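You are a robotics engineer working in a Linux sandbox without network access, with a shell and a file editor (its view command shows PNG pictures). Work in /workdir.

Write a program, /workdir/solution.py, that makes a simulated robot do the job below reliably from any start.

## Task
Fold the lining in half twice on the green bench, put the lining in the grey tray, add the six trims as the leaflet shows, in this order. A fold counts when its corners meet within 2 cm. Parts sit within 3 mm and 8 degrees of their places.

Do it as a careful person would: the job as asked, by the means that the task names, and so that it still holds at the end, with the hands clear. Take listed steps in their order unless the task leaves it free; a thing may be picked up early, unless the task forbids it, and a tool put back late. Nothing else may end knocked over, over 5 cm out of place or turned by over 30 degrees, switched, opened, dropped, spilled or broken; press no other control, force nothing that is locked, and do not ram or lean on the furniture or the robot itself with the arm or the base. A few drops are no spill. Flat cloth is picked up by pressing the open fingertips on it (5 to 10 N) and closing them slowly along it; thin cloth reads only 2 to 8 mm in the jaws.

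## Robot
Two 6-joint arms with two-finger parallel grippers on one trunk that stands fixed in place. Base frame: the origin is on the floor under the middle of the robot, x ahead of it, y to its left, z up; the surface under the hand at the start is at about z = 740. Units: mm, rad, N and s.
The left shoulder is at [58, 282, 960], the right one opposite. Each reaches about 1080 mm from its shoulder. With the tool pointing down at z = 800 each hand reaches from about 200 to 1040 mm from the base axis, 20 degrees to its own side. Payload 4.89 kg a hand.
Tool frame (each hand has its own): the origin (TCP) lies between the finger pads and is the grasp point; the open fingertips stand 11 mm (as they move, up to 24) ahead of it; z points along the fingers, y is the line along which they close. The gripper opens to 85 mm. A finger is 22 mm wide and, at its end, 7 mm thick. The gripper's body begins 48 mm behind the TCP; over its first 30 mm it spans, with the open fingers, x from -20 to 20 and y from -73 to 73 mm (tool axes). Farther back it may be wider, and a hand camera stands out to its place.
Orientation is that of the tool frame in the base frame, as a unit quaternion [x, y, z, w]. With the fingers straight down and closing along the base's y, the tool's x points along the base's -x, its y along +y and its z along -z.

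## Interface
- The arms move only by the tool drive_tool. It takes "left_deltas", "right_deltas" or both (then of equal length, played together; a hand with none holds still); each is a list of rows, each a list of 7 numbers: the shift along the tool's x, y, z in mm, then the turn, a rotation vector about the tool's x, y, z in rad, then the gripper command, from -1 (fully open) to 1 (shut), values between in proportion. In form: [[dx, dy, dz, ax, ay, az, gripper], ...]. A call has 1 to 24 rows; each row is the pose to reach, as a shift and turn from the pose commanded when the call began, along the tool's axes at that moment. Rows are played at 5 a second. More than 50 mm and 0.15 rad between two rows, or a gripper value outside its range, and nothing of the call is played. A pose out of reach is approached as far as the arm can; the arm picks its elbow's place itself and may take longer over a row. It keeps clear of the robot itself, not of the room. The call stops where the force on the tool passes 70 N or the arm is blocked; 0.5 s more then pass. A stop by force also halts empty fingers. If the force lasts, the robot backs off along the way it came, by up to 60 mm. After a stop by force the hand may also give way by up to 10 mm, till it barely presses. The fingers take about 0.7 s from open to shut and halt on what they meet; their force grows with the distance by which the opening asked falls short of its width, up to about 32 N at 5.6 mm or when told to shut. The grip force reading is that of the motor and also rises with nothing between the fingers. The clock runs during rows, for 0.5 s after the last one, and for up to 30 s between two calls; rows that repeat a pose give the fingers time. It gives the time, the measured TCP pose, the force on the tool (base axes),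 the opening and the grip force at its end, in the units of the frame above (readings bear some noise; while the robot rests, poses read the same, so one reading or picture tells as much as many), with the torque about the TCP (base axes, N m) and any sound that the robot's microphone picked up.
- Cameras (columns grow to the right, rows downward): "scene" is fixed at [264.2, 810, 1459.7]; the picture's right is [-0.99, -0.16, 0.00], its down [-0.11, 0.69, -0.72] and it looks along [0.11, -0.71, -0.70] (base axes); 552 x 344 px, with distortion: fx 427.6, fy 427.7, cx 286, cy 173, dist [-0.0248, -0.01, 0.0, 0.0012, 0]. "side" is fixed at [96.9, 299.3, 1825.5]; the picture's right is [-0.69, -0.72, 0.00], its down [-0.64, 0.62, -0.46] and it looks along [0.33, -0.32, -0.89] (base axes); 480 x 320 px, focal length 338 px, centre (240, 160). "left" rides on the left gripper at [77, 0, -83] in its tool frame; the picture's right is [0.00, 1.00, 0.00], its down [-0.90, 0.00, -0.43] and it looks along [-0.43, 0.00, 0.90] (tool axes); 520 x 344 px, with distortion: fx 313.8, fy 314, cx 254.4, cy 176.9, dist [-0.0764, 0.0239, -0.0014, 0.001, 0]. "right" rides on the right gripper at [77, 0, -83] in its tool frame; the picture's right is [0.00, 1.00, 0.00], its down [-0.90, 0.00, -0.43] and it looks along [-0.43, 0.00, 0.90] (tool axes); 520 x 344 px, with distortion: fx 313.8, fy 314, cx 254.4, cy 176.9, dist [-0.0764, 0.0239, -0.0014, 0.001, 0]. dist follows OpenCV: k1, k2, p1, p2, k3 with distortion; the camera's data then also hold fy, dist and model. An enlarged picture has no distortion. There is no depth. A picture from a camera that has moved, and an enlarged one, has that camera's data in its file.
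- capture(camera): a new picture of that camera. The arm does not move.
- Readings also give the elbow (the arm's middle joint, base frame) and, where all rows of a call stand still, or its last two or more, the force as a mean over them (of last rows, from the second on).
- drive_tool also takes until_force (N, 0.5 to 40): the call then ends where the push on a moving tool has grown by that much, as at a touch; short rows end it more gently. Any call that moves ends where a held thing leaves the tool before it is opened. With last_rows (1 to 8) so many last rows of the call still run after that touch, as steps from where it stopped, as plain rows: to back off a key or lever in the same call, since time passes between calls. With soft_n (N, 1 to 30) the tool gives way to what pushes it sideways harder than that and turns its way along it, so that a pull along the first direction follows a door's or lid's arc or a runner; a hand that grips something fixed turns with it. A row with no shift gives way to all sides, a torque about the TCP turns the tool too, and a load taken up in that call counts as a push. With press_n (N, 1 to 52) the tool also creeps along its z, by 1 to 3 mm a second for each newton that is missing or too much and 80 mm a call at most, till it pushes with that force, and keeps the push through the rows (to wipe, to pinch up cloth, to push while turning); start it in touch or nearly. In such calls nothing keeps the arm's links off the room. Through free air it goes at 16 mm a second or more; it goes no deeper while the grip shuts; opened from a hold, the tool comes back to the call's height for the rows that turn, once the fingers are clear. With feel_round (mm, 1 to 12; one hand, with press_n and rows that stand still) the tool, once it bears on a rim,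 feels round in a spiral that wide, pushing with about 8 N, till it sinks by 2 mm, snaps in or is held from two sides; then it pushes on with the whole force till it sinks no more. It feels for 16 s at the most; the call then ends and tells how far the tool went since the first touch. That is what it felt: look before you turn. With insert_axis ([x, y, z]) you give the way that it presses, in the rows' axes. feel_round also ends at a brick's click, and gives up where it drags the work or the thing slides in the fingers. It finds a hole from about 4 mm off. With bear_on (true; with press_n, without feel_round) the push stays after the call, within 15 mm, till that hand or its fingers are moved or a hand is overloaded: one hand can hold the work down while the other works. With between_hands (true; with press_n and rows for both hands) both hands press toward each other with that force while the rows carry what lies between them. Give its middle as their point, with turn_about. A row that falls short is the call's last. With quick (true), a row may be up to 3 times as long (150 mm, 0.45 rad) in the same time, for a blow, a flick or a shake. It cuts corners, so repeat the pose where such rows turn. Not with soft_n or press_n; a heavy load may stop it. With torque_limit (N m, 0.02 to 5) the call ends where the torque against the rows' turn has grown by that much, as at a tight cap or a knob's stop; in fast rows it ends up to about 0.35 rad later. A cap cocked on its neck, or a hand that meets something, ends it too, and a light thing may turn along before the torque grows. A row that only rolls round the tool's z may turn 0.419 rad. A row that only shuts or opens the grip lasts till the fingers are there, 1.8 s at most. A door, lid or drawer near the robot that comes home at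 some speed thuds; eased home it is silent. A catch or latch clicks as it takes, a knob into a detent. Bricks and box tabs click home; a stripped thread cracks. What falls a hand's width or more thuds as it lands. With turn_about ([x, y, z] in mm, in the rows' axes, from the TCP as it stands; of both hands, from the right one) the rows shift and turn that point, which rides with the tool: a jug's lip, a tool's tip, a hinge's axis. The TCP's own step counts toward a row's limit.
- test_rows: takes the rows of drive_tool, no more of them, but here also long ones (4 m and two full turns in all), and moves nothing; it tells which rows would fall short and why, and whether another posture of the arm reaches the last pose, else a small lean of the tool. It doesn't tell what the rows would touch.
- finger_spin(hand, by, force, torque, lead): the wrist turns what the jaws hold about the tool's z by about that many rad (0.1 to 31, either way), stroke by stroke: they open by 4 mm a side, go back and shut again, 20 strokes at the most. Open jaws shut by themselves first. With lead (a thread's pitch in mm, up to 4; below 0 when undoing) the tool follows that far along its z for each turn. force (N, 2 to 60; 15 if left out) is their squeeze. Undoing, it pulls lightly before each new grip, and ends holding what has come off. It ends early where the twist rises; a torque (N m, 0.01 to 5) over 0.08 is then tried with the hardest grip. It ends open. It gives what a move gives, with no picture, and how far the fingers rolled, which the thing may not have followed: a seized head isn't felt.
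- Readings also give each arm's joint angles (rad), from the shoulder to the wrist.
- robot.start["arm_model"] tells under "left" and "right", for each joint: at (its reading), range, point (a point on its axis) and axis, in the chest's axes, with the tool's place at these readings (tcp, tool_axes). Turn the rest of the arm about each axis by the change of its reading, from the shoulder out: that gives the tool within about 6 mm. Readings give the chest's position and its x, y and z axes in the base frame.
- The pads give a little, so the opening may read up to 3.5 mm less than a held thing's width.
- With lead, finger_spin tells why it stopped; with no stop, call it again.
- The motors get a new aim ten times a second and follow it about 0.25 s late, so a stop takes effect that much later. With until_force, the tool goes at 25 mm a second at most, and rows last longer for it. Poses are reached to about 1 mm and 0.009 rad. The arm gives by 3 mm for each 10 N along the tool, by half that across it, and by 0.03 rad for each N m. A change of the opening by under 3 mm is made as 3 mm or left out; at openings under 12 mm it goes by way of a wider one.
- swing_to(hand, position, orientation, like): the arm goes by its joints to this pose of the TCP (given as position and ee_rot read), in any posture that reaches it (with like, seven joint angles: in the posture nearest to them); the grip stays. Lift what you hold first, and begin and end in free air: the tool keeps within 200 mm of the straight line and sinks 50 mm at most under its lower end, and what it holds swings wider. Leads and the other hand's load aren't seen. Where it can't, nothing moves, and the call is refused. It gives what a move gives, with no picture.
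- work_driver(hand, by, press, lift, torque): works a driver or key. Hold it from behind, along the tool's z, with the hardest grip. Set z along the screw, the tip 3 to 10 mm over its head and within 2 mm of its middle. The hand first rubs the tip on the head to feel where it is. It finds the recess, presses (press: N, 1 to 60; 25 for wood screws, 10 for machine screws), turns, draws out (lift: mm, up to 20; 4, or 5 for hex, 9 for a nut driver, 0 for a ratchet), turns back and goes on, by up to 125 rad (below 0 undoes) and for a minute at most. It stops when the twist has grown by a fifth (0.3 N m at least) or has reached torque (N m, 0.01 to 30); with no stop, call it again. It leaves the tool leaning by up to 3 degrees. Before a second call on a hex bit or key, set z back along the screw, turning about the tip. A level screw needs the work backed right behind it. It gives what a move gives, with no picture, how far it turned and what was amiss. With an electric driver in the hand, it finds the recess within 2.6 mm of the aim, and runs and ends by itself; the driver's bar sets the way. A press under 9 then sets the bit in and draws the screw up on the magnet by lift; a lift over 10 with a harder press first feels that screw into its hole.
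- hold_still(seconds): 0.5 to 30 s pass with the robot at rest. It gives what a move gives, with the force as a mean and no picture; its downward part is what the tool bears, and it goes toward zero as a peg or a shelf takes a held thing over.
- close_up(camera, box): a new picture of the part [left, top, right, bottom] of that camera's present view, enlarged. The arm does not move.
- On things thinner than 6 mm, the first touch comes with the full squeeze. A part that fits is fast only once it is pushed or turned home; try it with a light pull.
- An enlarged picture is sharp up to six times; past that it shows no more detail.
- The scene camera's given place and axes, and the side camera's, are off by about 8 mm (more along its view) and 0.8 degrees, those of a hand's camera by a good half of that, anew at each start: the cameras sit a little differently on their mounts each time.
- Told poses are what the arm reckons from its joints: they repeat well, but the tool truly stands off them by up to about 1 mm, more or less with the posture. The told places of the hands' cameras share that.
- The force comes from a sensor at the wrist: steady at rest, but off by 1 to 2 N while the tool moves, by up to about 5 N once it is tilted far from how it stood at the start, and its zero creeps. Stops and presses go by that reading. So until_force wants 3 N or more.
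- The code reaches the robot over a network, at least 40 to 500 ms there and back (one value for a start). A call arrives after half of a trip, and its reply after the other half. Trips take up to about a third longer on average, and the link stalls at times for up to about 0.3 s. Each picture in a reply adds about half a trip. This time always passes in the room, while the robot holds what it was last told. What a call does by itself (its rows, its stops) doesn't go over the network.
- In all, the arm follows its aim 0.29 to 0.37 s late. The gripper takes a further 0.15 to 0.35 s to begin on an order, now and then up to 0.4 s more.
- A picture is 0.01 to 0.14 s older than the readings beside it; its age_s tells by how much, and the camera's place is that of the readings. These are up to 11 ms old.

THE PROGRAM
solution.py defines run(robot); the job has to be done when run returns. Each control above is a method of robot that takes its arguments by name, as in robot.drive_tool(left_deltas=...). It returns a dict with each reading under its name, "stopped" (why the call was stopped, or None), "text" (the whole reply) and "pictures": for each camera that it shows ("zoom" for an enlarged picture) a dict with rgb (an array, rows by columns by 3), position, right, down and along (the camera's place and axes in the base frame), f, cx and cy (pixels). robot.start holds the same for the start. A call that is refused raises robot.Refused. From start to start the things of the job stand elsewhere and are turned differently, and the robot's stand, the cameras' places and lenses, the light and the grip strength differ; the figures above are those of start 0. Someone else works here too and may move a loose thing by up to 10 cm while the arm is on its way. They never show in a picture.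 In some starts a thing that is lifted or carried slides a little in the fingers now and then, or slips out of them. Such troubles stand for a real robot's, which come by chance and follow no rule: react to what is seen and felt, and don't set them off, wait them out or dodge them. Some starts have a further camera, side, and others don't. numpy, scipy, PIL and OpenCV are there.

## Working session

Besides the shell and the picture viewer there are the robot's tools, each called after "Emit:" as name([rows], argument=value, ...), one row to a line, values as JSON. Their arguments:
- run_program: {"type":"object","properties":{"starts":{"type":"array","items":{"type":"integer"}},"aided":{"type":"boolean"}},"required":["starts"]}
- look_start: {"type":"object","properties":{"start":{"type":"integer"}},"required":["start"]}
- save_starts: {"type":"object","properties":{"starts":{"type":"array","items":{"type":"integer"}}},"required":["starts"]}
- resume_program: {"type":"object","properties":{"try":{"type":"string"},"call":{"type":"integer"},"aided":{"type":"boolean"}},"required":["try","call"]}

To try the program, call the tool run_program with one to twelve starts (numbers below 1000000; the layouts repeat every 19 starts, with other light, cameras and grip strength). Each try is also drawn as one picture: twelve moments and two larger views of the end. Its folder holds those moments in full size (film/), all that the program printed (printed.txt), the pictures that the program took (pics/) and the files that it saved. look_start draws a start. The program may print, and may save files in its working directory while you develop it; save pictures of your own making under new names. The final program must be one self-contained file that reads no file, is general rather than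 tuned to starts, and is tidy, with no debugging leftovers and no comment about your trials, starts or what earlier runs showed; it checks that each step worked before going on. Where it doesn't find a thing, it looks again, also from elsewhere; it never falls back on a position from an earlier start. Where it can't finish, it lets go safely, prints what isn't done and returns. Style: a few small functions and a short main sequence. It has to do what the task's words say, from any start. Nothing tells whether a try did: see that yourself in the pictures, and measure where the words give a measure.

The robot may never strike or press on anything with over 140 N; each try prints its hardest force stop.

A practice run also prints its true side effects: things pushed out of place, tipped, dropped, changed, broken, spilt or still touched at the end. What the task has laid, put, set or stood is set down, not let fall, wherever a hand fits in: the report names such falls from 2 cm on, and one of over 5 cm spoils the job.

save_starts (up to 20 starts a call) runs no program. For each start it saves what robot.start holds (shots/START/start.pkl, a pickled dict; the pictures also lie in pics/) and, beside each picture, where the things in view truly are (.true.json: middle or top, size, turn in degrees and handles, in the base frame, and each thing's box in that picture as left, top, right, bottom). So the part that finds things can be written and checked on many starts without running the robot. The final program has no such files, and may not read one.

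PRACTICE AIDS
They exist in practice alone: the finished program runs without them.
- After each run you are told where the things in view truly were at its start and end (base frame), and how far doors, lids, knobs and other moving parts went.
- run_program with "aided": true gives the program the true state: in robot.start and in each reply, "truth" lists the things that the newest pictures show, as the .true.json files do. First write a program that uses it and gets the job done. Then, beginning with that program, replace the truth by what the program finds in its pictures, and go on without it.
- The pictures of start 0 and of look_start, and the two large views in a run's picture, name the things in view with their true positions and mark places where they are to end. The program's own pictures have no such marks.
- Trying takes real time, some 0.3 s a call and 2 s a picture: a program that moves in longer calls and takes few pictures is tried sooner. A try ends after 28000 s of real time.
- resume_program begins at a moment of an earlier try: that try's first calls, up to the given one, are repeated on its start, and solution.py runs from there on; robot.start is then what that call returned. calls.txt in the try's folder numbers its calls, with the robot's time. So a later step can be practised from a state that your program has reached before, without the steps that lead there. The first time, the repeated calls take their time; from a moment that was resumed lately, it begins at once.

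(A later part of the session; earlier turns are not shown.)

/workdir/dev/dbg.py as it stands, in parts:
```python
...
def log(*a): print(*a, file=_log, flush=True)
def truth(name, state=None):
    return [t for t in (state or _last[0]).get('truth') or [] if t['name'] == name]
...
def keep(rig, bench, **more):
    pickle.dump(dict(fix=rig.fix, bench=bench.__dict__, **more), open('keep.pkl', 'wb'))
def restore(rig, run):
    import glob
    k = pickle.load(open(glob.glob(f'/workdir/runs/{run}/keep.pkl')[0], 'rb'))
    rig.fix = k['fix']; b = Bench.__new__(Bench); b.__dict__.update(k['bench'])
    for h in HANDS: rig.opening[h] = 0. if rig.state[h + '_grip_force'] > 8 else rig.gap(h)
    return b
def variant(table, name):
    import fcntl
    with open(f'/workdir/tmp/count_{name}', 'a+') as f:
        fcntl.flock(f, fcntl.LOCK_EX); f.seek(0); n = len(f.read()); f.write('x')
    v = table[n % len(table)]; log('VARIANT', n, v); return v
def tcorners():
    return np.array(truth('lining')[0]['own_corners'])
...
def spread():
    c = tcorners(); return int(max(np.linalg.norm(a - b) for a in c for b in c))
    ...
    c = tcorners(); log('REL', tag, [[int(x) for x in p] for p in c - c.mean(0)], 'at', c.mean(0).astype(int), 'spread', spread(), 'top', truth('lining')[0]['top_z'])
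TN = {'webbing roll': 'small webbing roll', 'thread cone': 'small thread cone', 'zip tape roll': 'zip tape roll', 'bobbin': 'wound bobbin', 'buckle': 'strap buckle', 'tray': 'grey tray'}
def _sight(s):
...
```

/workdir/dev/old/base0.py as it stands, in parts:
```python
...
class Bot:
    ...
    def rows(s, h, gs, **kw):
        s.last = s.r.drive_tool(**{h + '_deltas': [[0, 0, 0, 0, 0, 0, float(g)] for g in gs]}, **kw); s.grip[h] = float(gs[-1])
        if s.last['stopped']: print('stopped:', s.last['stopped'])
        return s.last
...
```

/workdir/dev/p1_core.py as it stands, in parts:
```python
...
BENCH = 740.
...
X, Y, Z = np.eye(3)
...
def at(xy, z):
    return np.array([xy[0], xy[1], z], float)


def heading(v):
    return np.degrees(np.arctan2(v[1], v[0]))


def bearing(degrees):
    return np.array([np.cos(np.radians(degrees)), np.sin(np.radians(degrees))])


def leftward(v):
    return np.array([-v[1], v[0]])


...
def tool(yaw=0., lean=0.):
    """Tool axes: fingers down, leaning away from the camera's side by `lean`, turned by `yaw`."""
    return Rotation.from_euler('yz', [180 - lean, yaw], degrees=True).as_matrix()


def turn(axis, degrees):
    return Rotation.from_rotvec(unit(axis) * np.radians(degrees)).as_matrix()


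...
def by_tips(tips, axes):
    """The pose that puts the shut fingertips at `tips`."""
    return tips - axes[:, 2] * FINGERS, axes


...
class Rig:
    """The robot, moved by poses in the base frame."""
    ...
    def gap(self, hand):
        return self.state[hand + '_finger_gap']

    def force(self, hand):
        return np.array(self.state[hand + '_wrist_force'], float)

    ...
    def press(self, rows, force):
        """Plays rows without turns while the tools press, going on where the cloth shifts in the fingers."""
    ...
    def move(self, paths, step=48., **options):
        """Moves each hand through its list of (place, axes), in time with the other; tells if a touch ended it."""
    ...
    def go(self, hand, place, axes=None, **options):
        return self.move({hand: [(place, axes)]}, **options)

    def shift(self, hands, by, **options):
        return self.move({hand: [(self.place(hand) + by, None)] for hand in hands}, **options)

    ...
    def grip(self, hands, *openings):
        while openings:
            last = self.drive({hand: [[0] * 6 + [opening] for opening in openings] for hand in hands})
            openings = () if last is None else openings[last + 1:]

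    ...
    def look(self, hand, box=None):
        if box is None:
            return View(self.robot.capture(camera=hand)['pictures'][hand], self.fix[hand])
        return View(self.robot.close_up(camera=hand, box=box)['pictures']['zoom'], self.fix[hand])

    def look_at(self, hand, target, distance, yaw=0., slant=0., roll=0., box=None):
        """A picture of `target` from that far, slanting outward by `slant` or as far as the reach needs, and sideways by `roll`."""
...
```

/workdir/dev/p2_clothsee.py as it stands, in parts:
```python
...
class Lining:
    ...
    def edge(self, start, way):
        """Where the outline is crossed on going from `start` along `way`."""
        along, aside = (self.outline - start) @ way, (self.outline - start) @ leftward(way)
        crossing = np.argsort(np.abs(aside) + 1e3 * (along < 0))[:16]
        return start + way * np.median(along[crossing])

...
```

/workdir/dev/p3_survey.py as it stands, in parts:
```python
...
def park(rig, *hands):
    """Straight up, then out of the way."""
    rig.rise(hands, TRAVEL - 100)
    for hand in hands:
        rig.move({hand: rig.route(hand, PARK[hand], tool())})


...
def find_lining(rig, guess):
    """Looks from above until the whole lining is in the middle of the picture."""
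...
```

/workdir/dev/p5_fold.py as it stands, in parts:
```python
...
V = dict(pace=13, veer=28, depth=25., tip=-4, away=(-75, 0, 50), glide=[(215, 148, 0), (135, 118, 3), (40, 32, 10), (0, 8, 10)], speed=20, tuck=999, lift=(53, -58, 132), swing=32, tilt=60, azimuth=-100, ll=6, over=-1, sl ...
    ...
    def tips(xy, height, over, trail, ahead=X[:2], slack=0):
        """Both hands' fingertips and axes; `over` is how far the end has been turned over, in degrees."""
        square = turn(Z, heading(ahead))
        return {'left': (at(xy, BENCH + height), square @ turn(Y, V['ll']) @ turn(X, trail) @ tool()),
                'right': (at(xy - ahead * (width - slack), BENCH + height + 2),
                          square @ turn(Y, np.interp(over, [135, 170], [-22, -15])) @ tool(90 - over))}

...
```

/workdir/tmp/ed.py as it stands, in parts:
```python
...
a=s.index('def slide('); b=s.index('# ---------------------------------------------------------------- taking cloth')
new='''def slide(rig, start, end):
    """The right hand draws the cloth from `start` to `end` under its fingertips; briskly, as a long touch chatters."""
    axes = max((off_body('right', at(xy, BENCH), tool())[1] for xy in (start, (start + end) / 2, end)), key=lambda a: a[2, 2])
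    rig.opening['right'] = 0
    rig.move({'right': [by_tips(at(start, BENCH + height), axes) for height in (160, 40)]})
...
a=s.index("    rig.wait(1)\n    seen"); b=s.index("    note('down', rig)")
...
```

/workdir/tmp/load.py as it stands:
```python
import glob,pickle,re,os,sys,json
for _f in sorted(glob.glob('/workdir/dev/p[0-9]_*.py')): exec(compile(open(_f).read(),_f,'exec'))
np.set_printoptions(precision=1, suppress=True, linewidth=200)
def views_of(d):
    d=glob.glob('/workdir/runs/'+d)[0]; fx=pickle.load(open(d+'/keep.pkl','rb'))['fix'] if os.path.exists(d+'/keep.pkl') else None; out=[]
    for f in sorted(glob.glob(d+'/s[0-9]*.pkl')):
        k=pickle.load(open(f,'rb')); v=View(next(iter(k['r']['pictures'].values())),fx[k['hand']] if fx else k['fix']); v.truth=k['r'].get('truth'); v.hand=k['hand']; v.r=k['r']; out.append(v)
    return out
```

```bash
cd /workdir && cat tmp/cl.py; cat tmp/rc.py; cat tmp/pk.py; python3 tmp/cl.py 065; python3 tmp/rc.py 065
```

```text
import re,glob,sys,numpy as np,ast
np.set_printoptions(precision=0,suppress=True,linewidth=200)
def arr(l,pre=''): return np.array(ast.literal_eval(re.search(pre+r'(\[\[.*?\]\])',l).group(1)),float)
def f2(v): return '('+','.join(str(int(round(x))) for x in v)+')'
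for f in sorted(glob.glob(f'runs/{sys.argv[1]}_*/log.txt')):
    L=open(f).read().split('\n')
    acts=''.join('o' if '] opening_pull' in l else 't' if '] towing_pull' in l else 'X' if 'its limit' in l else 'K' if '] open_tuck' in l and 'True' in l[-8:] else 'U' if '] unfold' in l else 'F' if '] first_fold' in l else 'r' if '] raise_end' in l else 'S' if '] second_fold' in l else 'T' if '] put_in_tray' in l else '!' if 'FAILED' in l else '' for l in L)
    var=[l for l in L if l.startswith('VARIANT')]
    print(f[14:-8],re.sub("[{}':]",'',var[0].split(' ',2)[2]) if var else '',acts,'t',re.findall(r' t(\d+) r',' '.join(L))[-1],end=' ')
    try:
        fl=[l for l in L if l.startswith('RESULT flat')][-1]; print(re.search(r'sides (\[.*?\])',fl).group(1).replace(' ',''),end=' ')
        s=[l for l in L if l.startswith('RESULT strip')][-1]; c=arr(s)
        k=np.argsort(-c[:,1])[:2]; r=np.argsort(c[:,1])[:2]
        pk=[l for l in L if l.startswith('RESULT packet')]
        if (c[k[0]]-c[k[1]])@[1,0,9]<0: k=k[::-1]
        cl=[l for l in L if 'NOTE corner' in l]; n=np.array([.84,-.05,.54]); e=np.array([.2,-.9,-.4]); dn=np.array([.51,.4,-.76])
        if cl:
            c2=arr(cl[-1],'TRUE ')
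            if (c2[k[0]]-c2[k[1]])@n<0: k=k[::-1]
        if pk and arr(pk[-1])[k[0],2]>arr(pk[-1])[k[1],2]: k=k[::-1]
        rr=[j for j in r if abs(j-k[0]) in (1,3)][0]; rb=[j for j in r if j!=rr][0]
        print('strip',re.search(r'strip (\w+\[.*?\])',s).group(1),'L',f2((c[k[0]]-c[k[1]])[:2]),'R',f2((c[rr]-c[rb])[:2]),end=' ')
        d=c2[k[0]]-c2[k[1]]; print('up',len(cl),f2([d@n,d@e,d@dn]),end=' ')
        h=[l for l in L if 'NOTE held' in l][-1]; hh=np.array([[float(x) for x in a.split(',')] for a in re.findall(r'array\(\[(.*?)\]\)',h)])
        cs=[l for l in L if 'NOTE held' in l]; hh=hh[np.argsort(hh[:,1])]; print('held',f2(hh[0]-hh[1]),end=' ')
        for tag in ('packet','tray'):
            p=arr([l for l in L if l.startswith('RESULT '+tag)][-1]); print('|',tag,*[f2((p[j]-p[rb])[:2]) for j in (rr,k[0],k[1])],'=',int(max(np.linalg.norm(a-b) for a in p for b in p)),end=' ')
    except Exception as ex: pass
    print(*[l[7:70] for l in L if l.startswith(('RESULT FAILED','RESULT CRASH'))])
import re,glob,sys,numpy as np,ast
np.set_printoptions(precision=0,suppress=True,linewidth=200)
def arr(l,pre=''): return np.array(ast.literal_eval(re.search(pre+r'(\[\[.*?\]\])',l).group(1)),float)
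def vec(s): return np.array([float(x) for x in s.replace(',',' ').split()])
def f2(v): return '('+','.join(str(int(round(x))) for x in v)+')'
for run in sys.argv[1:]:
  for f in sorted(glob.glob(f'runs/{run}_*/log.txt')):
    L=open(f).read().split('\n')
    for i,l in enumerate(L):
        if '] second_fold' in l:
            try:
                last=lambda key:[x for x in L[:i] if key in x][-1]
                cl=last('NOTE corner'); est,top=[vec(x) for x in re.findall(r'\[([-\d. ]+)\]',cl.split('TRUE')[0])]; c=arr(cl,'TRUE '); k=np.argsort(np.linalg.norm(c-est,axis=1))
                h=[vec(a) for a in re.findall(r'array\(\[(.*?)\]\)',last('NOTE held'))]; d=[vec(a) for a in re.findall(r'array\(\[(.*?)\]\)',last('NOTE down'))]
                tl=last('NOTE tail'); ins=vec(re.findall(r'\[([-\d. ]+)\]',tl.split('TRUE')[0])[1])
                e=arr(next(x for x in L[i:] if '] find_lining' in x),'TRUE '); base=e[k[2:]].mean(0); t0=arr(tl,'TRUE ')[k[2:]].mean(0)
                print(f[5:-8].replace('_start',':'),'est-top',f2(est-top),'true-est',*[f2(c[j]-est) for j in k[:2]],'ins',f2(ins),'held',*map(f2,h),'g',re.search(r' g([\d.]+)',last('NOTE held'))[1],'down',*map(f2,d),'| base moved',f2((base-t0)[:2]),'flap',*[f2((e[j]-base)[:2]) for j in k[:2]])
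            except Exception as ex: print(f,'?',ex)
exec(open('/workdir/tmp/load.py').read())
# pk.py run starts : close picture of the packet and the tray picture, with true corners
S=int(sys.argv[3]) if len(sys.argv)>3 else 230; cols=[]
for s in sys.argv[2].split(','):
    d=glob.glob(f'/workdir/runs/{sys.argv[1]}_start{s}')[0]; ims=[]
    for f in sorted(glob.glob(d+'/s[0-9]*.pkl'))[-2:]:
        k=pickle.load(open(f,'rb')); v=View(next(iter(k['r']['pictures'].values())),k['fix']); t=[t for t in k['r']['truth'] if t['name']=='lining'][0]
        c=np.array(t['centre'][:2]); im=v.plan(c-125,[250,250],748,250/S)[:S,:S][::-1,::-1,::-1].copy()
        for j,p in enumerate(t['own_corners']): cv2.circle(im,tuple(int(x) for x in ((c+125-p[:2])*S/250)[::-1]),2,[(255,0,0),(0,0,255),(255,0,255),(255,255,0)][j],-1)
        cv2.putText(im,s,(2,12),0,.45,(255,255,255)); ims.append(im)
    cols.append(np.vstack(ims))
cv2.imwrite('/workdir/tmp/a.png',np.hstack(cols))
494 sweep ((22, 9, 0),) ooottFrST t 317 [303,300,295,264] strip True[160.  320.6] L (-4,-4) R (-2,2) up 1 (1,3,1) held (2,-8,-5) | packet (-3,3) (-1,-9) (-6,-21) = 26 | tray (-2,0) (-1,0) (-9,-10) = 13 
495 sweep ((22, 9, 0),) ootFrST t 310 [291,256,310,295] strip True[162.3 319.5] L (3,3) R (6,2) up 1 (3,-5,-1) held (6,-11,-7) | packet (4,2) (-2,-23) (4,-14) = 25 | tray (4,2) (-16,-29) (3,-2) = 36 
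496 sweep ((25, 20, 1), (45, 25, 0.5)) ooooFrST t 271 [310,304,308,309] strip True[161.  319.8] L (8,6) R (4,2) up 1 (-1,-7,-3) held (2,-3,-8) | packet (3,3) (-4,-12) (-2,4) = 22 | tray (3,2) (-10,-10) (2,13) = 25 
497 sweep ((25, 20, 1), (45, 25, 0.5)) oootFr t 226 [303,306,315,312] strip True[161.  320.7] L (3,4) R (5,5) up 1 (8,-6,-3) held (4,-3,-8) CRASH , line 328, in _iterencode_list
498 sweep ((20, 14, 0), (50, 14, 0)) oooootFrST t 314 [307,301,314,316] strip True[161.6 321.3] L (8,7) R (7,0) up 1 (12,-10,-1) held (2,-4,-12) | packet (5,3) (-3,-28) (2,-7) = 32 | tray (5,0) (-28,-27) (-10,-6) = 42 
499 sweep ((20, 14, 0), (50, 14, 0)) ootottFrST t 327 [304,280,312,311] strip True[161.8 318. ] L (3,1) R (1,-2) up 1 (0,-1,-2) held (3,-6,-1) | packet (1,-1) (-10,-27) (-2,-21) = 28 | tray (1,0) (-20,-18) (-11,-6) = 27 
500 sweep ((20, 14, 0), (50, 14, 0)) oooootFr!! t 234 [306,305,316,302] strip True[161.9 319.4] L (6,4) R (8,1) up 1 (13,-5,-2) held (2,-5,-9) FAILED an arm could not get where it had to l[ 461.1 -236.7  80
501 sweep ((22, 9, 0),) oooottFr!! t 263 [306,304,314,313] strip True[161.  320.8] L (6,7) R (3,0) up 1 (14,-8,-2) held (2,-2,-11) FAILED an arm could not get where it had to l[ 457.  -233.6  80
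502 sweep ((20, 14, 0), (50, 14, 0)) ooootFrST t 301 [307,305,314,310] strip True[159.2 317.9] L (4,3) R (-1,-2) up 1 (17,-4,-2) held (4,-5,-11) | packet (1,-1) (-3,-11) (3,8) = 20 | tray (3,4) (-2,0) (7,18) = 20 
503 sweep ((25, 20, 1), (45, 25, 0.5)) ooottotFrST t 348 [261,271,263,303] strip True[162.4 319. ] L (4,2) R (4,0) up 1 (1,-1,-3) held (3,-3,-3) | packet (3,3) (0,-6) (5,-1) = 9 | tray (3,1) (-20,-31) (-2,-4) = 39 
504 sweep ((25, 20, 1), (45, 25, 0.5)) oooottFr!! t 286 [255,259,295,309] strip True[163.3 323.4] L (-8,5) R (-4,8) up 1 (1,-5,-2) held (2,-6,5) FAILED the other end of the lining was not seen l[ 459.  -173.4
505 sweep ((22, 9, 0),) ooootFrST t 298 [307,310,314,309] strip True[161.1 320.1] L (5,3) R (1,5) up 1 (19,-6,-2) held (3,-5,-8) | packet (0,5) (-6,-10) (1,8) = 19 | tray (0,4) (-8,-5) (5,18) = 26 
065:494 est-top (67,56,-117) true-est (0,0,-1) (-2,2,0) ins (30,20) held (-32,2,-19) (-30,-6,-24) g 2.0 down (-28,12,-17) (-26,-4,-25) | base moved (0,-2) flap (0,-10) (-4,-22)
065:495 est-top (71,54,-116) true-est (3,3,2) (4,7,6) ins (30,19) held (-30,0,-22) (-25,-11,-29) g 1.9 down (-25,13,-23) (-30,-23,-4) | base moved (1,-5) flap (2,-15) (-4,-24)
065:496 est-top (65,67,-110) true-est (0,0,0) (4,-5,-4) ins (30,23) held (-33,0,-16) (-31,-3,-23) g 2.0 down (-33,1,-19) (-28,-4,-25) | base moved (0,1) flap (-6,-14) (-4,2)
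065:498 est-top (77,60,-113) true-est (-4,-3,0) (4,5,11) ins (30,21) held (-28,0,-20) (-26,-4,-32) g 2.0 down (-26,10,-18) (-20,-1,-32) | base moved (0,0) flap (0,-8) (-6,-30)
065:499 est-top (75,61,-110) true-est (-1,2,-2) (-2,2,0) ins (31,22) held (-29,-4,-24) (-32,2,-23) g 2.0 down (-25,14,-23) (-28,-2,-24) | base moved (-4,-6) flap (-2,-20) (-10,-26)
065:502 est-top (70,62,-103) true-est (9,-2,-3) (-4,-4,-15) ins (30,22) held (-39,3,-11) (-35,-2,-21) g 1.9 down (-25,-13,-20) (-38,-6,-11) | base moved (2,0) flap (-4,-10) (2,8)
065:503 est-top (68,58,-114) true-est (2,2,0) (1,2,2) ins (29,21) held (-28,-3,-25) (-31,1,-22) g 2.0 down (-26,12,-22) (-27,-2,-25) | base moved (0,-2) flap (4,-2) (-2,-8)
065:505 est-top (71,65,-104) true-est (8,-1,1) (-6,-4,-13) ins (30,23) held (-36,2,-13) (-33,-3,-21) g 1.9 down (-28,-10,-21) (-37,-4,-13) | base moved (1,0) flap (-6,-12) (1,6)
```

```bash
cd /workdir && for s in 503 505 498 496; do grep -E "\] (second_fold|put_in_tray|find_lining)" runs/065_start$s/log.txt | tail -3 | cut -c1-150; done; tail -22 runs/065_start503/calls.txt | cut -c1-150; cat tmp/all.py
```

```text
[148-168 s38 t309 r574] second_fold   L area 0.53 c[ 433.4 -127.2] size[162.4 319. ] fill 0.982 rot -0 ['C[508.1  30.9] d0.7', 'C[ 508.6 -281.2] d1.0'
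[168-172 s39 t315 r580] find_lining  [ 391.8 -116.2]  -> L area 0.27 c[ 400.2 -119.8] size[163.7 161.9] fill 0.971 rot 23 ['C[296.7 -82.3] d1.0', 'C[4
[177-185 s40 t348 r658] put_in_tray  L area 0.27 c[ 400.2 -119.8] size[163.7 161.9] fill 0.971 rot 23 ['C[296.7 -82.3] d1.0', 'C[443.6 -19.4] d1.1', '
[132-152 s36 t261 r518] second_fold   L area 0.52 c[ 434.8 -176.7] size[161.1 320.1] fill 0.976 rot 0 ['C[ 357.1 -331.8] d0.8', 'C[ 508.6 -335. ] d0.9
[152-156 s37 t267 r523] find_lining  [ 399.3 -143.5]  -> L area 0.27 c[ 403.5 -148.4] size[161.9 163.8] fill 0.965 rot 14 ['C[307.6 -91.8] d1.4', 'C[ 
[161-169 s38 t298 r603] put_in_tray  L area 0.27 c[ 403.5 -148.4] size[161.9 163.8] fill 0.965 rot 14 ['C[307.6 -91.8] d1.4', 'C[ 346.9 -237.9] d1.7',
[143-163 s38 t277 r555] second_fold   L area 0.53 c[ 433.3 -178.7] size[161.6 321.3] fill 0.981 rot -0 ['C[510.5 -18.4] d0.9', 'C[ 510.7 -332.7] d0.9'
[163-167 s39 t283 r559] find_lining  [ 392.1 -146. ]  -> L area 0.28 c[ 400.7 -154.3] size[166.1 171.3] fill 0.933 rot 21 ['C[447.  -54.1] d1.4', 'C[ 
[172-180 s40 t314 r650] put_in_tray  L area 0.28 c[ 400.7 -154.3] size[166.1 171.3] fill 0.933 rot 21 ['C[447.  -54.1] d1.4', 'C[ 297.7 -109.4] d1.5',
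[124-144 s35 t236 r493] second_fold   L area 0.53 c[ 435.4 -176.5] size[161.  319.8] fill 0.981 rot 0 ['C[511.7 -18. ] d0.6', 'C[ 358.3 -331.9] d0.9',
[144-148 s36 t241 r498] find_lining  [ 395.5 -146.7]  -> L area 0.27 c[ 401.9 -148.2] size[163.7 162.7] fill 0.966 rot 19 ['C[ 300.4 -101.4] d1.2', 'C
[153-161 s37 t271 r565] put_in_tray  L area 0.27 c[ 401.9 -148.2] size[163.7 162.7] fill 0.966 rot 19 ['C[ 300.4 -101.4] d1.2', 'C[ 355.5 -242.6] d1.6
167 306.7 s drive_tool
168 309.3 s drive_tool
169 311.5 s drive_tool
170 314.1 s drive_tool
171 315.4 s hold_still
172 315.7 s capture
173 318.3 s drive_tool
174 319.5 s hold_still
175 319.8 s capture
176 321.1 s drive_tool
177 323.4 s drive_tool
178 327.0 s drive_tool
179 328.6 s drive_tool
180 333.1 s drive_tool
181 334.3 s drive_tool
182 339.9 s drive_tool
183 343.0 s drive_tool
184 346.0 s drive_tool
185 348.0 s drive_tool
186 349.7 s drive_tool
187 350.9 s hold_still
188 351.1 s capture
import cv2,glob,numpy as np,sys
# all.py 'glob' ncols [idx,...] : the pictures of one run
d=sorted(glob.glob('/workdir/runs/'+sys.argv[1]))[-1]; n=int(sys.argv[2]); f=sorted(glob.glob(d+'/s[0-9]*.png'))
if len(sys.argv)>3: f=[f[int(i)] for i in sys.argv[3].split(',') if int(i)<len(f)]
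W=min(1400//n,520);H=W*344//520; ims=[]
for x in f:
    im=cv2.resize(cv2.imread(x),(W,H),interpolation=cv2.INTER_AREA); cv2.putText(im,x.split('/')[-1][:-4],(3,12),0,.4,(0,255,255)); ims.append(im)
while len(ims)%n: ims.append(np.zeros((H,W,3),np.uint8))
cv2.imwrite('/workdir/tmp/a.png',np.vstack([np.hstack(ims[i:i+n]) for i in range(0,len(ims),n)]))
```

```bash
cd /workdir && cat >> dev/dbg.py <<'EOF'
_order = []
def layers(tag, ahead=None, hand='left'):
    """offsets of L2, L3, L4 from L1 in the frame (ahead, leftward)"""
    rig = _rig[0]
    if ahead is None: rig.look(hand); ahead = bearing(heading(rig.axes(hand)[:, 1]) - 90)
    if not truth('lining'): return log('LAY', tag, 'unseen')
    c = tcorners(); R = np.c_[ahead, leftward(ahead)]
    if not _order:
        b = int(np.argmin(c[:, 2])); n = sorted([(b + 1) % 4, (b + 3) % 4], key=lambda j: c[j, 2])
        _order.extend([b, n[0], (b + 2) % 4, n[1]])
    d = (c[_order][:, :2] - c[_order[0], :2]) @ R
    log('LAY', tag, *['(%d,%d)' % tuple(np.round(p)) for p in d[1:]], '=', spread(), 'z', (c[_order, 2] - 740).astype(int), 'L1', ((c[_order[0], :2] - rig.tips(hand)[:2]) @ R).astype(int), 'g', rig.gap(hand), 'F', rig.force(hand))
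EOF
cat > dev/e55.py <<'EOF'
def run(robot):
    V.update(variant([dict(depth=25., tip=-4, force=7)], 'e55'))
    rig = Rig(robot); import glob
    t = min(glob.glob('/workdir/runs/065_*/keep.pkl'), key=lambda f: 0 if START in f else 1); bench = restore(rig, t.split('/')[3])
    packet = find_lining(rig, np.array([400., -140.])); layers('packet', packet.ahead); park(rig, 'right')
    tray = truth('grey tray')[0]; home = np.array(tray['centre'][:2]) + [-60, 0]; back = Y[:2]
    spine = packet.edge(packet.middle, packet.across)
    depth, opening = V['depth'], V['depth'] + 10.
    axes = tool(heading(packet.ahead)); tipped = turn(at(packet.ahead, 0), V['tip']) @ axes
    xy = spine + packet.across * (opening / 2 - depth)
    rig.opening['left'] = opening
    rig.move({'left': [by_tips(at(xy, BENCH + h), tipped) for h in (200, 30)]}); layers('above')
    rig.go('left', *by_tips(at(xy, BENCH + 3), tipped), step=8); layers('touch')
    openings = [opening] * 6 + [*np.linspace(opening, 0, int(opening / 4) + 2)[1:], 0, 0, 0]
    rig.press({'left': [[0, -(opening - now) / 2, 0, 0, 0, 0, now] for now in openings]}, V['force']); rig.grip(['left'], 0, 0); layers('shut')
    held = rig.tips('left')[:2]
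    end, square = home + back * (packet.size[1] / 2 - depth + 8), tool(heading(back) - 90)
    for k, pose in enumerate([by_tips(at(held + packet.across * far, BENCH + height), axes) for far, height in ((5, 25), (25, 50))] +
              [by_tips(at(end - back * short, BENCH + height), square) for short, height in ((150, 50), (95, 46), (40, 42), (0, 16))]):
        rig.go('left', *pose, step=12); layers(f'way{k}')
    rig.grip(['left'], 8, 14, 20, 26, 26, 26); layers('open')
    rig.shift(['left'], 80 * Z, step=15); layers('off')
    rig.look_at('left', at(home, BENCH), 300)
START = '503'
EOF
dev/mk e55
```

```text
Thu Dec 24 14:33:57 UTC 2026
checked 1491 lines DUPLICATES set()
```

Emit:
resume_program(try="065_start503", call=176, aided=true)

```text
start 503: the program crashed; ended at 327 s after 4 calls; force stops 0; side effects: none; picture: runs/066_start503/film.png
truly, at the start (base frame, mm): lining middle [388.0, -389.0, 755.0], its own corners [[360.0, -418.0, 741.0], [299.0, -371.0, 745.0], [355.0, -286.0, 741.0], [481.0, -476.0, 741.0]], 32% lying open; green bench top [620.0, 175.0, 740.0], turned 90.0 degrees; grey tray top [360.0, 220.0, 746.0], turned -90.0 degrees; small webbing roll middle [570.0, 451.0, 761.0], turned 163.0 degrees; small thread cone middle [461.0, 476.0, 788.0], turned -113.0 degrees; zip tape roll middle [417.0, 391.0, 764.0], turned -4.0 degrees; wound bobbin middle [399.0, 465.0, 755.0], turned 105.0 degrees; wound bobbin middle [362.0, 415.0, 755.0], turned -90.0 degrees; strap buckle middle [279.0, 424.0, 759.0], turned 163.0 degrees; tray leaflet middle [690.0, 40.0, 873.0], turned -90.0 degrees; grey tray middle [420.0, 220.0, 774.0], turned -90.0 degrees; trims board middle [415.0, 440.0, 747.0], turned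 -90.0 degrees
truly, at the end (base frame, mm): lining middle [404.0, -121.0, 744.0], its own corners [[496.0, -155.0, 741.0], [501.0, -156.0, 749.0], [496.0, -161.0, 745.0], [499.0, -152.0, 742.0]], 26% lying open; green bench top [620.0, 175.0, 740.0], turned 90.0 degrees; grey tray top [360.0, 220.0, 746.0], turned -90.0 degrees; small webbing roll middle [570.0, 451.0, 761.0], turned 163.0 degrees; small thread cone middle [461.0, 476.0, 788.0], turned -113.0 degrees; zip tape roll middle [417.0, 391.0, 764.0], turned -4.0 degrees; wound bobbin middle [399.0, 465.0, 755.0], turned 105.0 degrees; wound bobbin middle [362.0, 415.0, 755.0], turned -90.0 degrees; strap buckle middle [279.0, 424.0, 759.0], turned 163.0 degrees; trims board middle [415.0, 440.0, 747.0], turned -90.0 degrees; grey tray middle [420.0, 220.0, 774.0], turned -90.0 degrees
Traceback (most recent call last):
  File "solution.py", line 1472, in run
    tray = truth('grey tray')[0]; home = np.array(tray['centre'][:2]) + [-60, 0]; back = Y[:2]
                                                  ~~~~^^^^^^^^^^
KeyError: 'centre'
```

```bash
cd /workdir; d=$(ls -d runs/066_*); cat $d/log.txt | cut -c1-200; python3 tmp/all.py '066_*' 4
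```

```text
VARIANT 0 {'depth': 25.0, 'tip': -4, 'force': 7}
LAY packet (4,2) (-2,-6) (4,-3) = 9 z [1 2 5 9] L1 [-170 -508] g 20.0 F [-0.1  0.2 -0.1]
```

View /workdir/tmp/a.png

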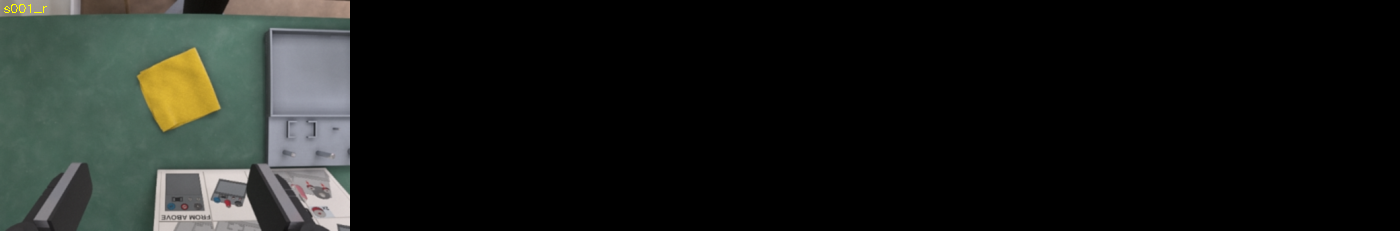

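```bash
cd /workdir && sed -i "s/tray = truth('grey tray')\[0\]; home/tray = [t for t in truth('grey tray') if 'centre' in t][0]; home/" dev/e55.py && dev/mk e55
```

```text
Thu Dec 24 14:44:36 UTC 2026
checked 1491 lines DUPLICATES set()
```

Emit:
resume_program(try="065_start503", call=176, aided=true)

```text
start 503: the program ran to its end; ended at 362 s after 30 calls; force stops 0; side effects: none; picture: runs/067_start503/film.png
truly, at the start (base frame, mm): lining middle [388.0, -389.0, 755.0], its own corners [[360.0, -418.0, 741.0], [299.0, -371.0, 745.0], [355.0, -286.0, 741.0], [481.0, -476.0, 741.0]], 32% lying open; green bench top [620.0, 175.0, 740.0], turned 90.0 degrees; grey tray top [360.0, 220.0, 746.0], turned -90.0 degrees; small webbing roll middle [570.0, 451.0, 761.0], turned 163.0 degrees; small thread cone middle [461.0, 476.0, 788.0], turned -113.0 degrees; zip tape roll middle [417.0, 391.0, 764.0], turned -4.0 degrees; wound bobbin middle [399.0, 465.0, 755.0], turned 105.0 degrees; wound bobbin middle [362.0, 415.0, 755.0], turned -90.0 degrees; strap buckle middle [279.0, 424.0, 759.0], turned 163.0 degrees; tray leaflet middle [690.0, 40.0, 873.0], turned -90.0 degrees; grey tray middle [420.0, 220.0, 774.0], turned -90.0 degrees; trims board middle [415.0, 440.0, 747.0], turned -90.0 degrees
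truly, at the end (base frame, mm): lining middle [363.0, 213.0, 749.0], its own corners [[436.0, 146.0, 747.0], [439.0, 143.0, 751.0], [418.0, 114.0, 747.0], [440.0, 147.0, 748.0]], 27% lying open; green bench top [620.0, 175.0, 740.0], turned 90.0 degrees; grey tray top [360.0, 220.0, 746.0], turned -90.0 degrees; small webbing roll middle [570.0, 451.0, 761.0], turned 163.0 degrees; small thread cone middle [461.0, 476.0, 788.0], turned -113.0 degrees; zip tape roll middle [417.0, 391.0, 764.0], turned -4.0 degrees; wound bobbin middle [399.0, 465.0, 755.0], turned 105.0 degrees; wound bobbin middle [362.0, 415.0, 755.0], turned -90.0 degrees; strap buckle middle [279.0, 424.0, 759.0], turned 163.0 degrees; grey tray middle [420.0, 220.0, 774.0], turned -90.0 degrees; trims board middle [415.0, 440.0, 747.0], turned -90.0 degrees; tray leaflet middle [690.0, 40.0, 873.0], turned -90.0 degrees
```

```bash
cd /workdir; d=$(ls -d runs/067_*); cat $d/log.txt | cut -c1-200; python3 tmp/all.py '067_*' 4 1,2,3,4,5,6,7,8,9,10,11,12
```

```text
VARIANT 0 {'depth': 25.0, 'tip': -4, 'force': 7}
LAY packet (4,2) (-2,-6) (4,-3) = 9 z [1 2 5 9] L1 [-170 -508] g 20.0 F [-0.2  0.5 -0.3]
LAY above (4,2) (-2,-5) (4,-3) = 9 z [1 2 5 9] L1 [  72 -143] g 34.8 F [-0.6  0.3  0. ]
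LAY touch (4,2) (-2,-6) (5,-3) = 9 z [1 2 5 8] L1 [  73 -142] g 34.8 F [-0.5  0.2  0.8]
LAY shut (4,1) (-4,-5) (3,-3) = 9 z [1 2 2 5] L1 [  71 -129] g 2.4 F [-2.   1.3  5.3]
LAY way0 (5,1) (-2,-3) (3,-2) = 8 z [1 2 1 3] L1 [  71 -133] g 2.0 F [-0.8  0.1 -0.3]
LAY way1 (5,1) (-2,-3) (3,-2) = 8 z [1 2 1 3] L1 [  71 -120] g 2.0 F [-0.1 -0.2 -0.5]
LAY way2 (4,2) (-3,-3) (3,-1) = 8 z [1 2 1 3] L1 [  78 -124] g 2.0 F [-0.2  0.   0.1]
LAY way3 (5,0) (-14,-32) (4,-7) = 37 z [ 3  6  1 12] L1 [  77 -123] g 2.0 F [-0.6 -0.2 -0.1]
LAY way4 (4,1) (-17,-15) (3,-2) = 35 z [ 7  8 32 13] L1 [  76 -127] g 2.0 F [-0.4 -0.3 -0.5]
LAY way5 (4,1) (-19,-32) (3,-2) = 40 z [ 7  8  7 11] L1 [  75 -138] g 2.0 F [-0.5  0.3 -0.3]
LAY open (4,1) (-18,-32) (3,-3) = 39 z [ 7  8  7 11] L1 [  75 -138] g 25.6 F [-0.5  0.   0.1]
LAY off (4,1) (-18,-32) (3,-3) = 39 z [ 7  8  7 11] L1 [  75 -138] g 25.6 F [-0.2  0.2 -0.4]
```

View /workdir/tmp/a.png

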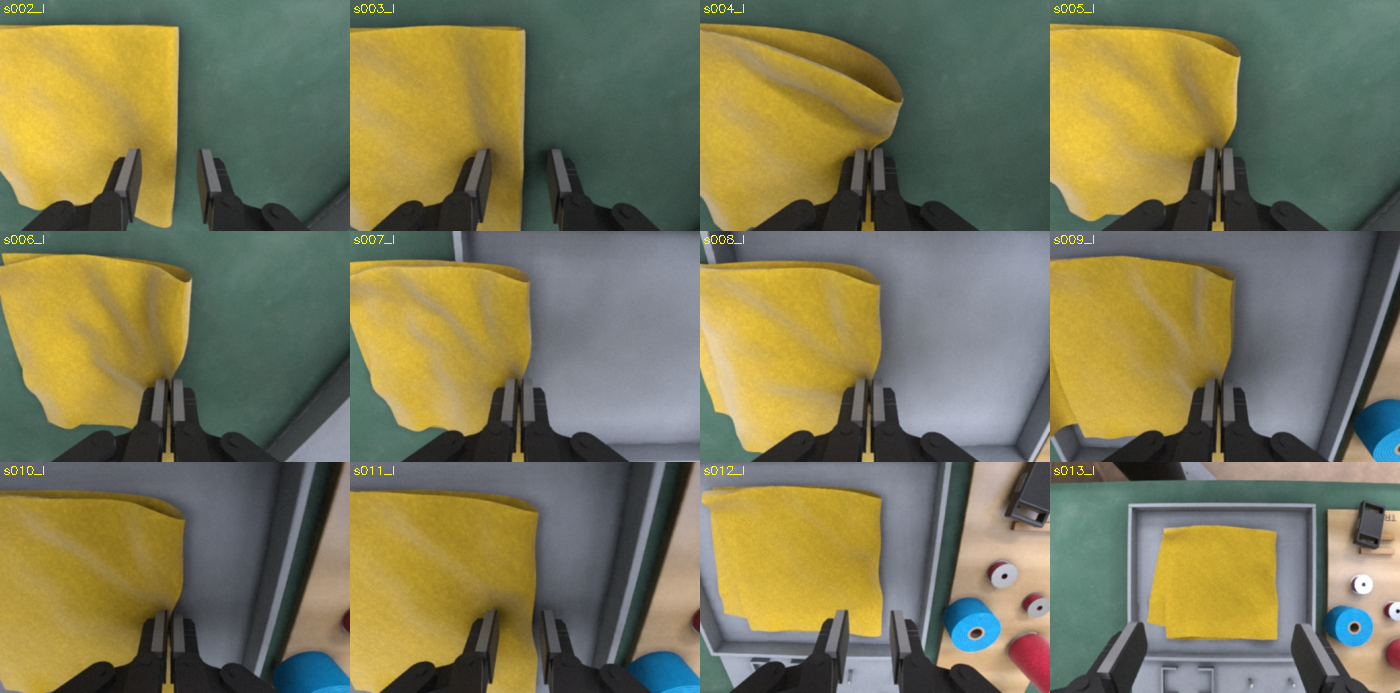

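```bash
cd /workdir && rm -f tmp/count_e55 && python3 - <<'EOF'
s=open('dev/e55.py').read()
s=s.replace("[dict(depth=25., tip=-4, force=7)]","[dict(depth=35., tip=-3, force=7), dict(depth=45., tip=-3, force=7), dict(depth=35., tip=-3, force=14)]")
s=s.replace("; layers('above')","").replace("; layers('touch')","").replace("layers(f'way{k}')","k in (1, 3, 5) and layers(f'way{k}')").replace("; layers('open')","")
s=s.replace("home + back * (packet.size[1] / 2 - depth + 8)","home + back * (packet.size[1] / 2 - depth + 8)")
open('dev/e55.py','w').write(s)
EOF
dev/mk e55
cat > tmp/ms.py <<'EOF'
import cv2,glob,numpy as np,sys
# ms.py run,run,.. idx,idx W : one row of pictures for each run
W=int(sys.argv[3]); H=W*344//520; rows=[]
for r in sys.argv[1].split(','):
    f=sorted(glob.glob(f'/workdir/runs/{r}*/s[0-9]*.png')); ims=[]
    for i in sys.argv[2].split(','):
        try: im=cv2.resize(cv2.imread(f[int(i)]),(W,H),interpolation=cv2.INTER_AREA); cv2.putText(im,r+' '+f[int(i)].split('/')[-1][:-4],(3,12),0,.4,(0,255,255))
        except IndexError: im=np.zeros((H,W,3),np.uint8)
        ims.append(im)
    rows.append(np.hstack(ims))
cv2.imwrite('/workdir/tmp/a.png',np.vstack(rows))
EOF
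```

```text
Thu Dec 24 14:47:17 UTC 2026
checked 1491 lines DUPLICATES set()
```

Emit:
resume_program(try="065_start503", call=176, aided=true)

```text
start 503: the program ran to its end; ended at 361 s after 24 calls; force stops 0; side effects: none; picture: runs/068_start503/film.png
truly, at the start (base frame, mm): lining middle [388.0, -389.0, 755.0], its own corners [[360.0, -418.0, 741.0], [299.0, -371.0, 745.0], [355.0, -286.0, 741.0], [481.0, -476.0, 741.0]], 32% lying open; green bench top [620.0, 175.0, 740.0], turned 90.0 degrees; grey tray top [360.0, 220.0, 746.0], turned -90.0 degrees; small webbing roll middle [570.0, 451.0, 761.0], turned 163.0 degrees; small thread cone middle [461.0, 476.0, 788.0], turned -113.0 degrees; zip tape roll middle [417.0, 391.0, 764.0], turned -4.0 degrees; wound bobbin middle [399.0, 465.0, 755.0], turned 105.0 degrees; wound bobbin middle [362.0, 415.0, 755.0], turned -90.0 degrees; strap buckle middle [279.0, 424.0, 759.0], turned 163.0 degrees; tray leaflet middle [690.0, 40.0, 873.0], turned -90.0 degrees; grey tray middle [420.0, 220.0, 774.0], turned -90.0 degrees; trims board middle [415.0, 440.0, 747.0], turned -90.0 degrees
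truly, at the end (base frame, mm): lining middle [362.0, 221.0, 750.0], its own corners [[438.0, 153.0, 747.0], [440.0, 152.0, 751.0], [426.0, 132.0, 747.0], [442.0, 158.0, 748.0]], 26% lying open; green bench top [620.0, 175.0, 740.0], turned 90.0 degrees; grey tray top [360.0, 220.0, 746.0], turned -90.0 degrees; small webbing roll middle [570.0, 451.0, 761.0], turned 163.0 degrees; small thread cone middle [461.0, 476.0, 788.0], turned -113.0 degrees; zip tape roll middle [417.0, 391.0, 764.0], turned -4.0 degrees; wound bobbin middle [399.0, 465.0, 755.0], turned 105.0 degrees; wound bobbin middle [362.0, 415.0, 755.0], turned -90.0 degrees; strap buckle middle [279.0, 424.0, 759.0], turned 163.0 degrees; grey tray middle [420.0, 220.0, 774.0], turned -90.0 degrees; trims board middle [415.0, 440.0, 747.0], turned -90.0 degrees; tray leaflet middle [690.0, 40.0, 873.0], turned -90.0 degrees
```

Emit:
resume_program(try="065_start503", call=176, aided=true)

```text
start 503: the program ran to its end; ended at 361 s after 24 calls; force stops 0; side effects: none; picture: runs/069_start503/film.png
truly, at the start (base frame, mm): lining middle [388.0, -389.0, 755.0], its own corners [[360.0, -418.0, 741.0], [299.0, -371.0, 745.0], [355.0, -286.0, 741.0], [481.0, -476.0, 741.0]], 32% lying open; green bench top [620.0, 175.0, 740.0], turned 90.0 degrees; grey tray top [360.0, 220.0, 746.0], turned -90.0 degrees; small webbing roll middle [570.0, 451.0, 761.0], turned 163.0 degrees; small thread cone middle [461.0, 476.0, 788.0], turned -113.0 degrees; zip tape roll middle [417.0, 391.0, 764.0], turned -4.0 degrees; wound bobbin middle [399.0, 465.0, 755.0], turned 105.0 degrees; wound bobbin middle [362.0, 415.0, 755.0], turned -90.0 degrees; strap buckle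 middle [279.0, 424.0, 759.0], turned 163.0 degrees; tray leaflet middle [690.0, 40.0, 873.0], turned -90.0 degrees; grey tray middle [420.0, 220.0, 774.0], turned -90.0 degrees; trims board middle [415.0, 440.0, 747.0], turned -90.0 degrees
truly, at the end (base frame, mm): lining middle [364.0, 200.0, 750.0], its own corners [[440.0, 130.0, 747.0], [439.0, 138.0, 753.0], [424.0, 112.0, 750.0], [443.0, 130.0, 748.0]], 26% lying open; green bench top [620.0, 175.0, 740.0], turned 90.0 degrees; grey tray top [360.0, 220.0, 746.0], turned -90.0 degrees; small webbing roll middle [570.0, 451.0, 761.0], turned 163.0 degrees; small thread cone middle [461.0, 476.0, 788.0], turned -113.0 degrees; zip tape roll middle [417.0, 391.0, 764.0], turned -4.0 degrees; wound bobbin middle [399.0, 465.0, 755.0], turned 105.0 degrees; wound bobbin middle [362.0, 415.0, 755.0], turned -90.0 degrees; strap buckle middle [279.0, 424.0, 759.0], turned 163.0 degrees; grey tray middle [420.0, 220.0, 774.0], turned -90.0 degrees; trims board middle [415.0, 440.0, 747.0], turned -90.0 degrees; tray leaflet middle [690.0, 40.0, 873.0], turned -90.0 degrees
```

Emit:
resume_program(try="065_start503", call=176, aided=true)

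```text
start 503: the program ran to its end; ended at 363 s after 24 calls; force stops 0; side effects: none; picture: runs/070_start503/film.png
truly, at the start (base frame, mm): lining middle [388.0, -389.0, 755.0], its own corners [[360.0, -418.0, 741.0], [299.0, -371.0, 745.0], [355.0, -286.0, 741.0], [481.0, -476.0, 741.0]], 32% lying open; green bench top [620.0, 175.0, 740.0], turned 90.0 degrees; grey tray top [360.0, 220.0, 746.0], turned -90.0 degrees; small webbing roll middle [570.0, 451.0, 761.0], turned 163.0 degrees; small thread cone middle [461.0, 476.0, 788.0], turned -113.0 degrees; zip tape roll middle [417.0, 391.0, 764.0], turned -4.0 degrees; wound bobbin middle [399.0, 465.0, 755.0], turned 105.0 degrees; wound bobbin middle [362.0, 415.0, 755.0], turned -90.0 degrees; strap buckle middle [279.0, 424.0, 759.0], turned 163.0 degrees; tray leaflet middle [690.0, 40.0, 873.0], turned -90.0 degrees; grey tray middle [420.0, 220.0, 774.0], turned -90.0 degrees; trims board middle [415.0, 440.0, 747.0], turned -90.0 degrees
truly, at the end (base frame, mm): lining middle [364.0, 222.0, 749.0], its own corners [[441.0, 155.0, 747.0], [439.0, 154.0, 754.0], [425.0, 134.0, 747.0], [445.0, 159.0, 748.0]], 26% lying open; green bench top [620.0, 175.0, 740.0], turned 90.0 degrees; grey tray top [360.0, 220.0, 746.0], turned -90.0 degrees; small webbing roll middle [570.0, 451.0, 761.0], turned 163.0 degrees; small thread cone middle [461.0, 476.0, 788.0], turned -113.0 degrees; zip tape roll middle [417.0, 391.0, 764.0], turned -4.0 degrees; wound bobbin middle [399.0, 465.0, 755.0], turned 105.0 degrees; wound bobbin middle [362.0, 415.0, 755.0], turned -90.0 degrees; strap buckle middle [279.0, 424.0, 759.0], turned 163.0 degrees; grey tray middle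 [420.0, 220.0, 774.0], turned -90.0 degrees; trims board middle [415.0, 440.0, 747.0], turned -90.0 degrees; tray leaflet middle [690.0, 40.0, 873.0], turned -90.0 degrees
```

```bash
cd /workdir; cat runs/0{68,69,70}_*/log.txt | cut -c1-200; python3 tmp/ms.py 068,069,070 1,2,3,6 330
```

```text
VARIANT 0 {'depth': 35.0, 'tip': -3, 'force': 7}
LAY packet (4,2) (-2,-6) (4,-3) = 9 z [1 2 5 9] L1 [-170 -508] g 20.0 F [-0.2  0.5 -0.3]
LAY shut (4,2) (-3,-4) (4,-3) = 9 z [1 2 1 5] L1 [  78 -117] g 10.0 F [-1.3  1.4  7.2]
LAY way1 (4,3) (-3,-2) (3,0) = 8 z [1 2 2 4] L1 [  76 -101] g 6.4 F [-0.2 -0.2 -0.3]
LAY way3 (6,5) (-8,-10) (5,0) = 28 z [16 21  1 23] L1 [  78 -110] g 6.4 F [-0.4 -0.4 -0.2]
LAY way5 (4,5) (-13,-21) (2,0) = 31 z [ 7  8  7 11] L1 [  78 -121] g 6.8 F [-0.2 -0.5  1. ]
LAY off (4,5) (-12,-21) (2,-1) = 30 z [ 7  8  7 11] L1 [  77 -121] g 25.6 F [-0.7  0.1 -0.5]
VARIANT 1 {'depth': 45.0, 'tip': -3, 'force': 7}
LAY packet (4,2) (-2,-6) (4,-3) = 9 z [1 2 5 9] L1 [-170 -508] g 20.0 F [-0.1  0.2 -0.1]
LAY shut (4,2) (-3,-12) (4,-9) = 15 z [1 2 4 8] L1 [ 81 -98] g 10.8 F [-1.2  2.2  7.2]
LAY way1 (4,2) (-4,-1) (3,3) = 8 z [1 2 3 6] L1 [  79 -110] g 10.4 F [-0.1 -0.3 -0.3]
LAY way3 (4,1) (-5,1) (2,4) = 11 z [ 1  1  3 12] L1 [  78 -122] g 10.4 F [-0.4 -0.3  0.1]
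LAY way5 (3,0) (-16,-18) (-1,8) = 30 z [ 7  8 10 13] L1 [  80 -134] g 10.4 F [-0.5  0.   0. ]
LAY off (3,0) (-16,-18) (-1,8) = 30 z [ 7  8 10 13] L1 [  80 -134] g 26.4 F [-0.7  0.2 -0.8]
VARIANT 2 {'depth': 35.0, 'tip': -3, 'force': 14}
LAY packet (4,2) (-2,-6) (4,-3) = 9 z [1 2 5 9] L1 [-170 -508] g 20.0 F [-0.1  0.2 -0.1]
LAY shut (4,2) (-2,-6) (4,-4) = 9 z [1 2 2 5] L1 [  78 -116] g 10.8 F [-0.9  3.3 13.9]
LAY way1 (4,2) (-3,0) (3,2) = 7 z [1 2 3 6] L1 [  77 -102] g 2.8 F [-0.6 -0.2 -0.5]
LAY way3 (5,4) (-13,-13) (2,-2) = 28 z [11 15  1 20] L1 [  77 -113] g 2.8 F [-0.8 -0.3 -0.4]
LAY way5 (4,5) (-15,-20) (-2,-1) = 31 z [ 7  8  7 15] L1 [  82 -120] g 2.8 F [-0.5 -1.2  6. ]
LAY off (4,4) (-16,-21) (-2,-1) = 32 z [ 7  8  7 14] L1 [  81 -118] g 25.6 F [-0.5  0.1 -0.3]
```

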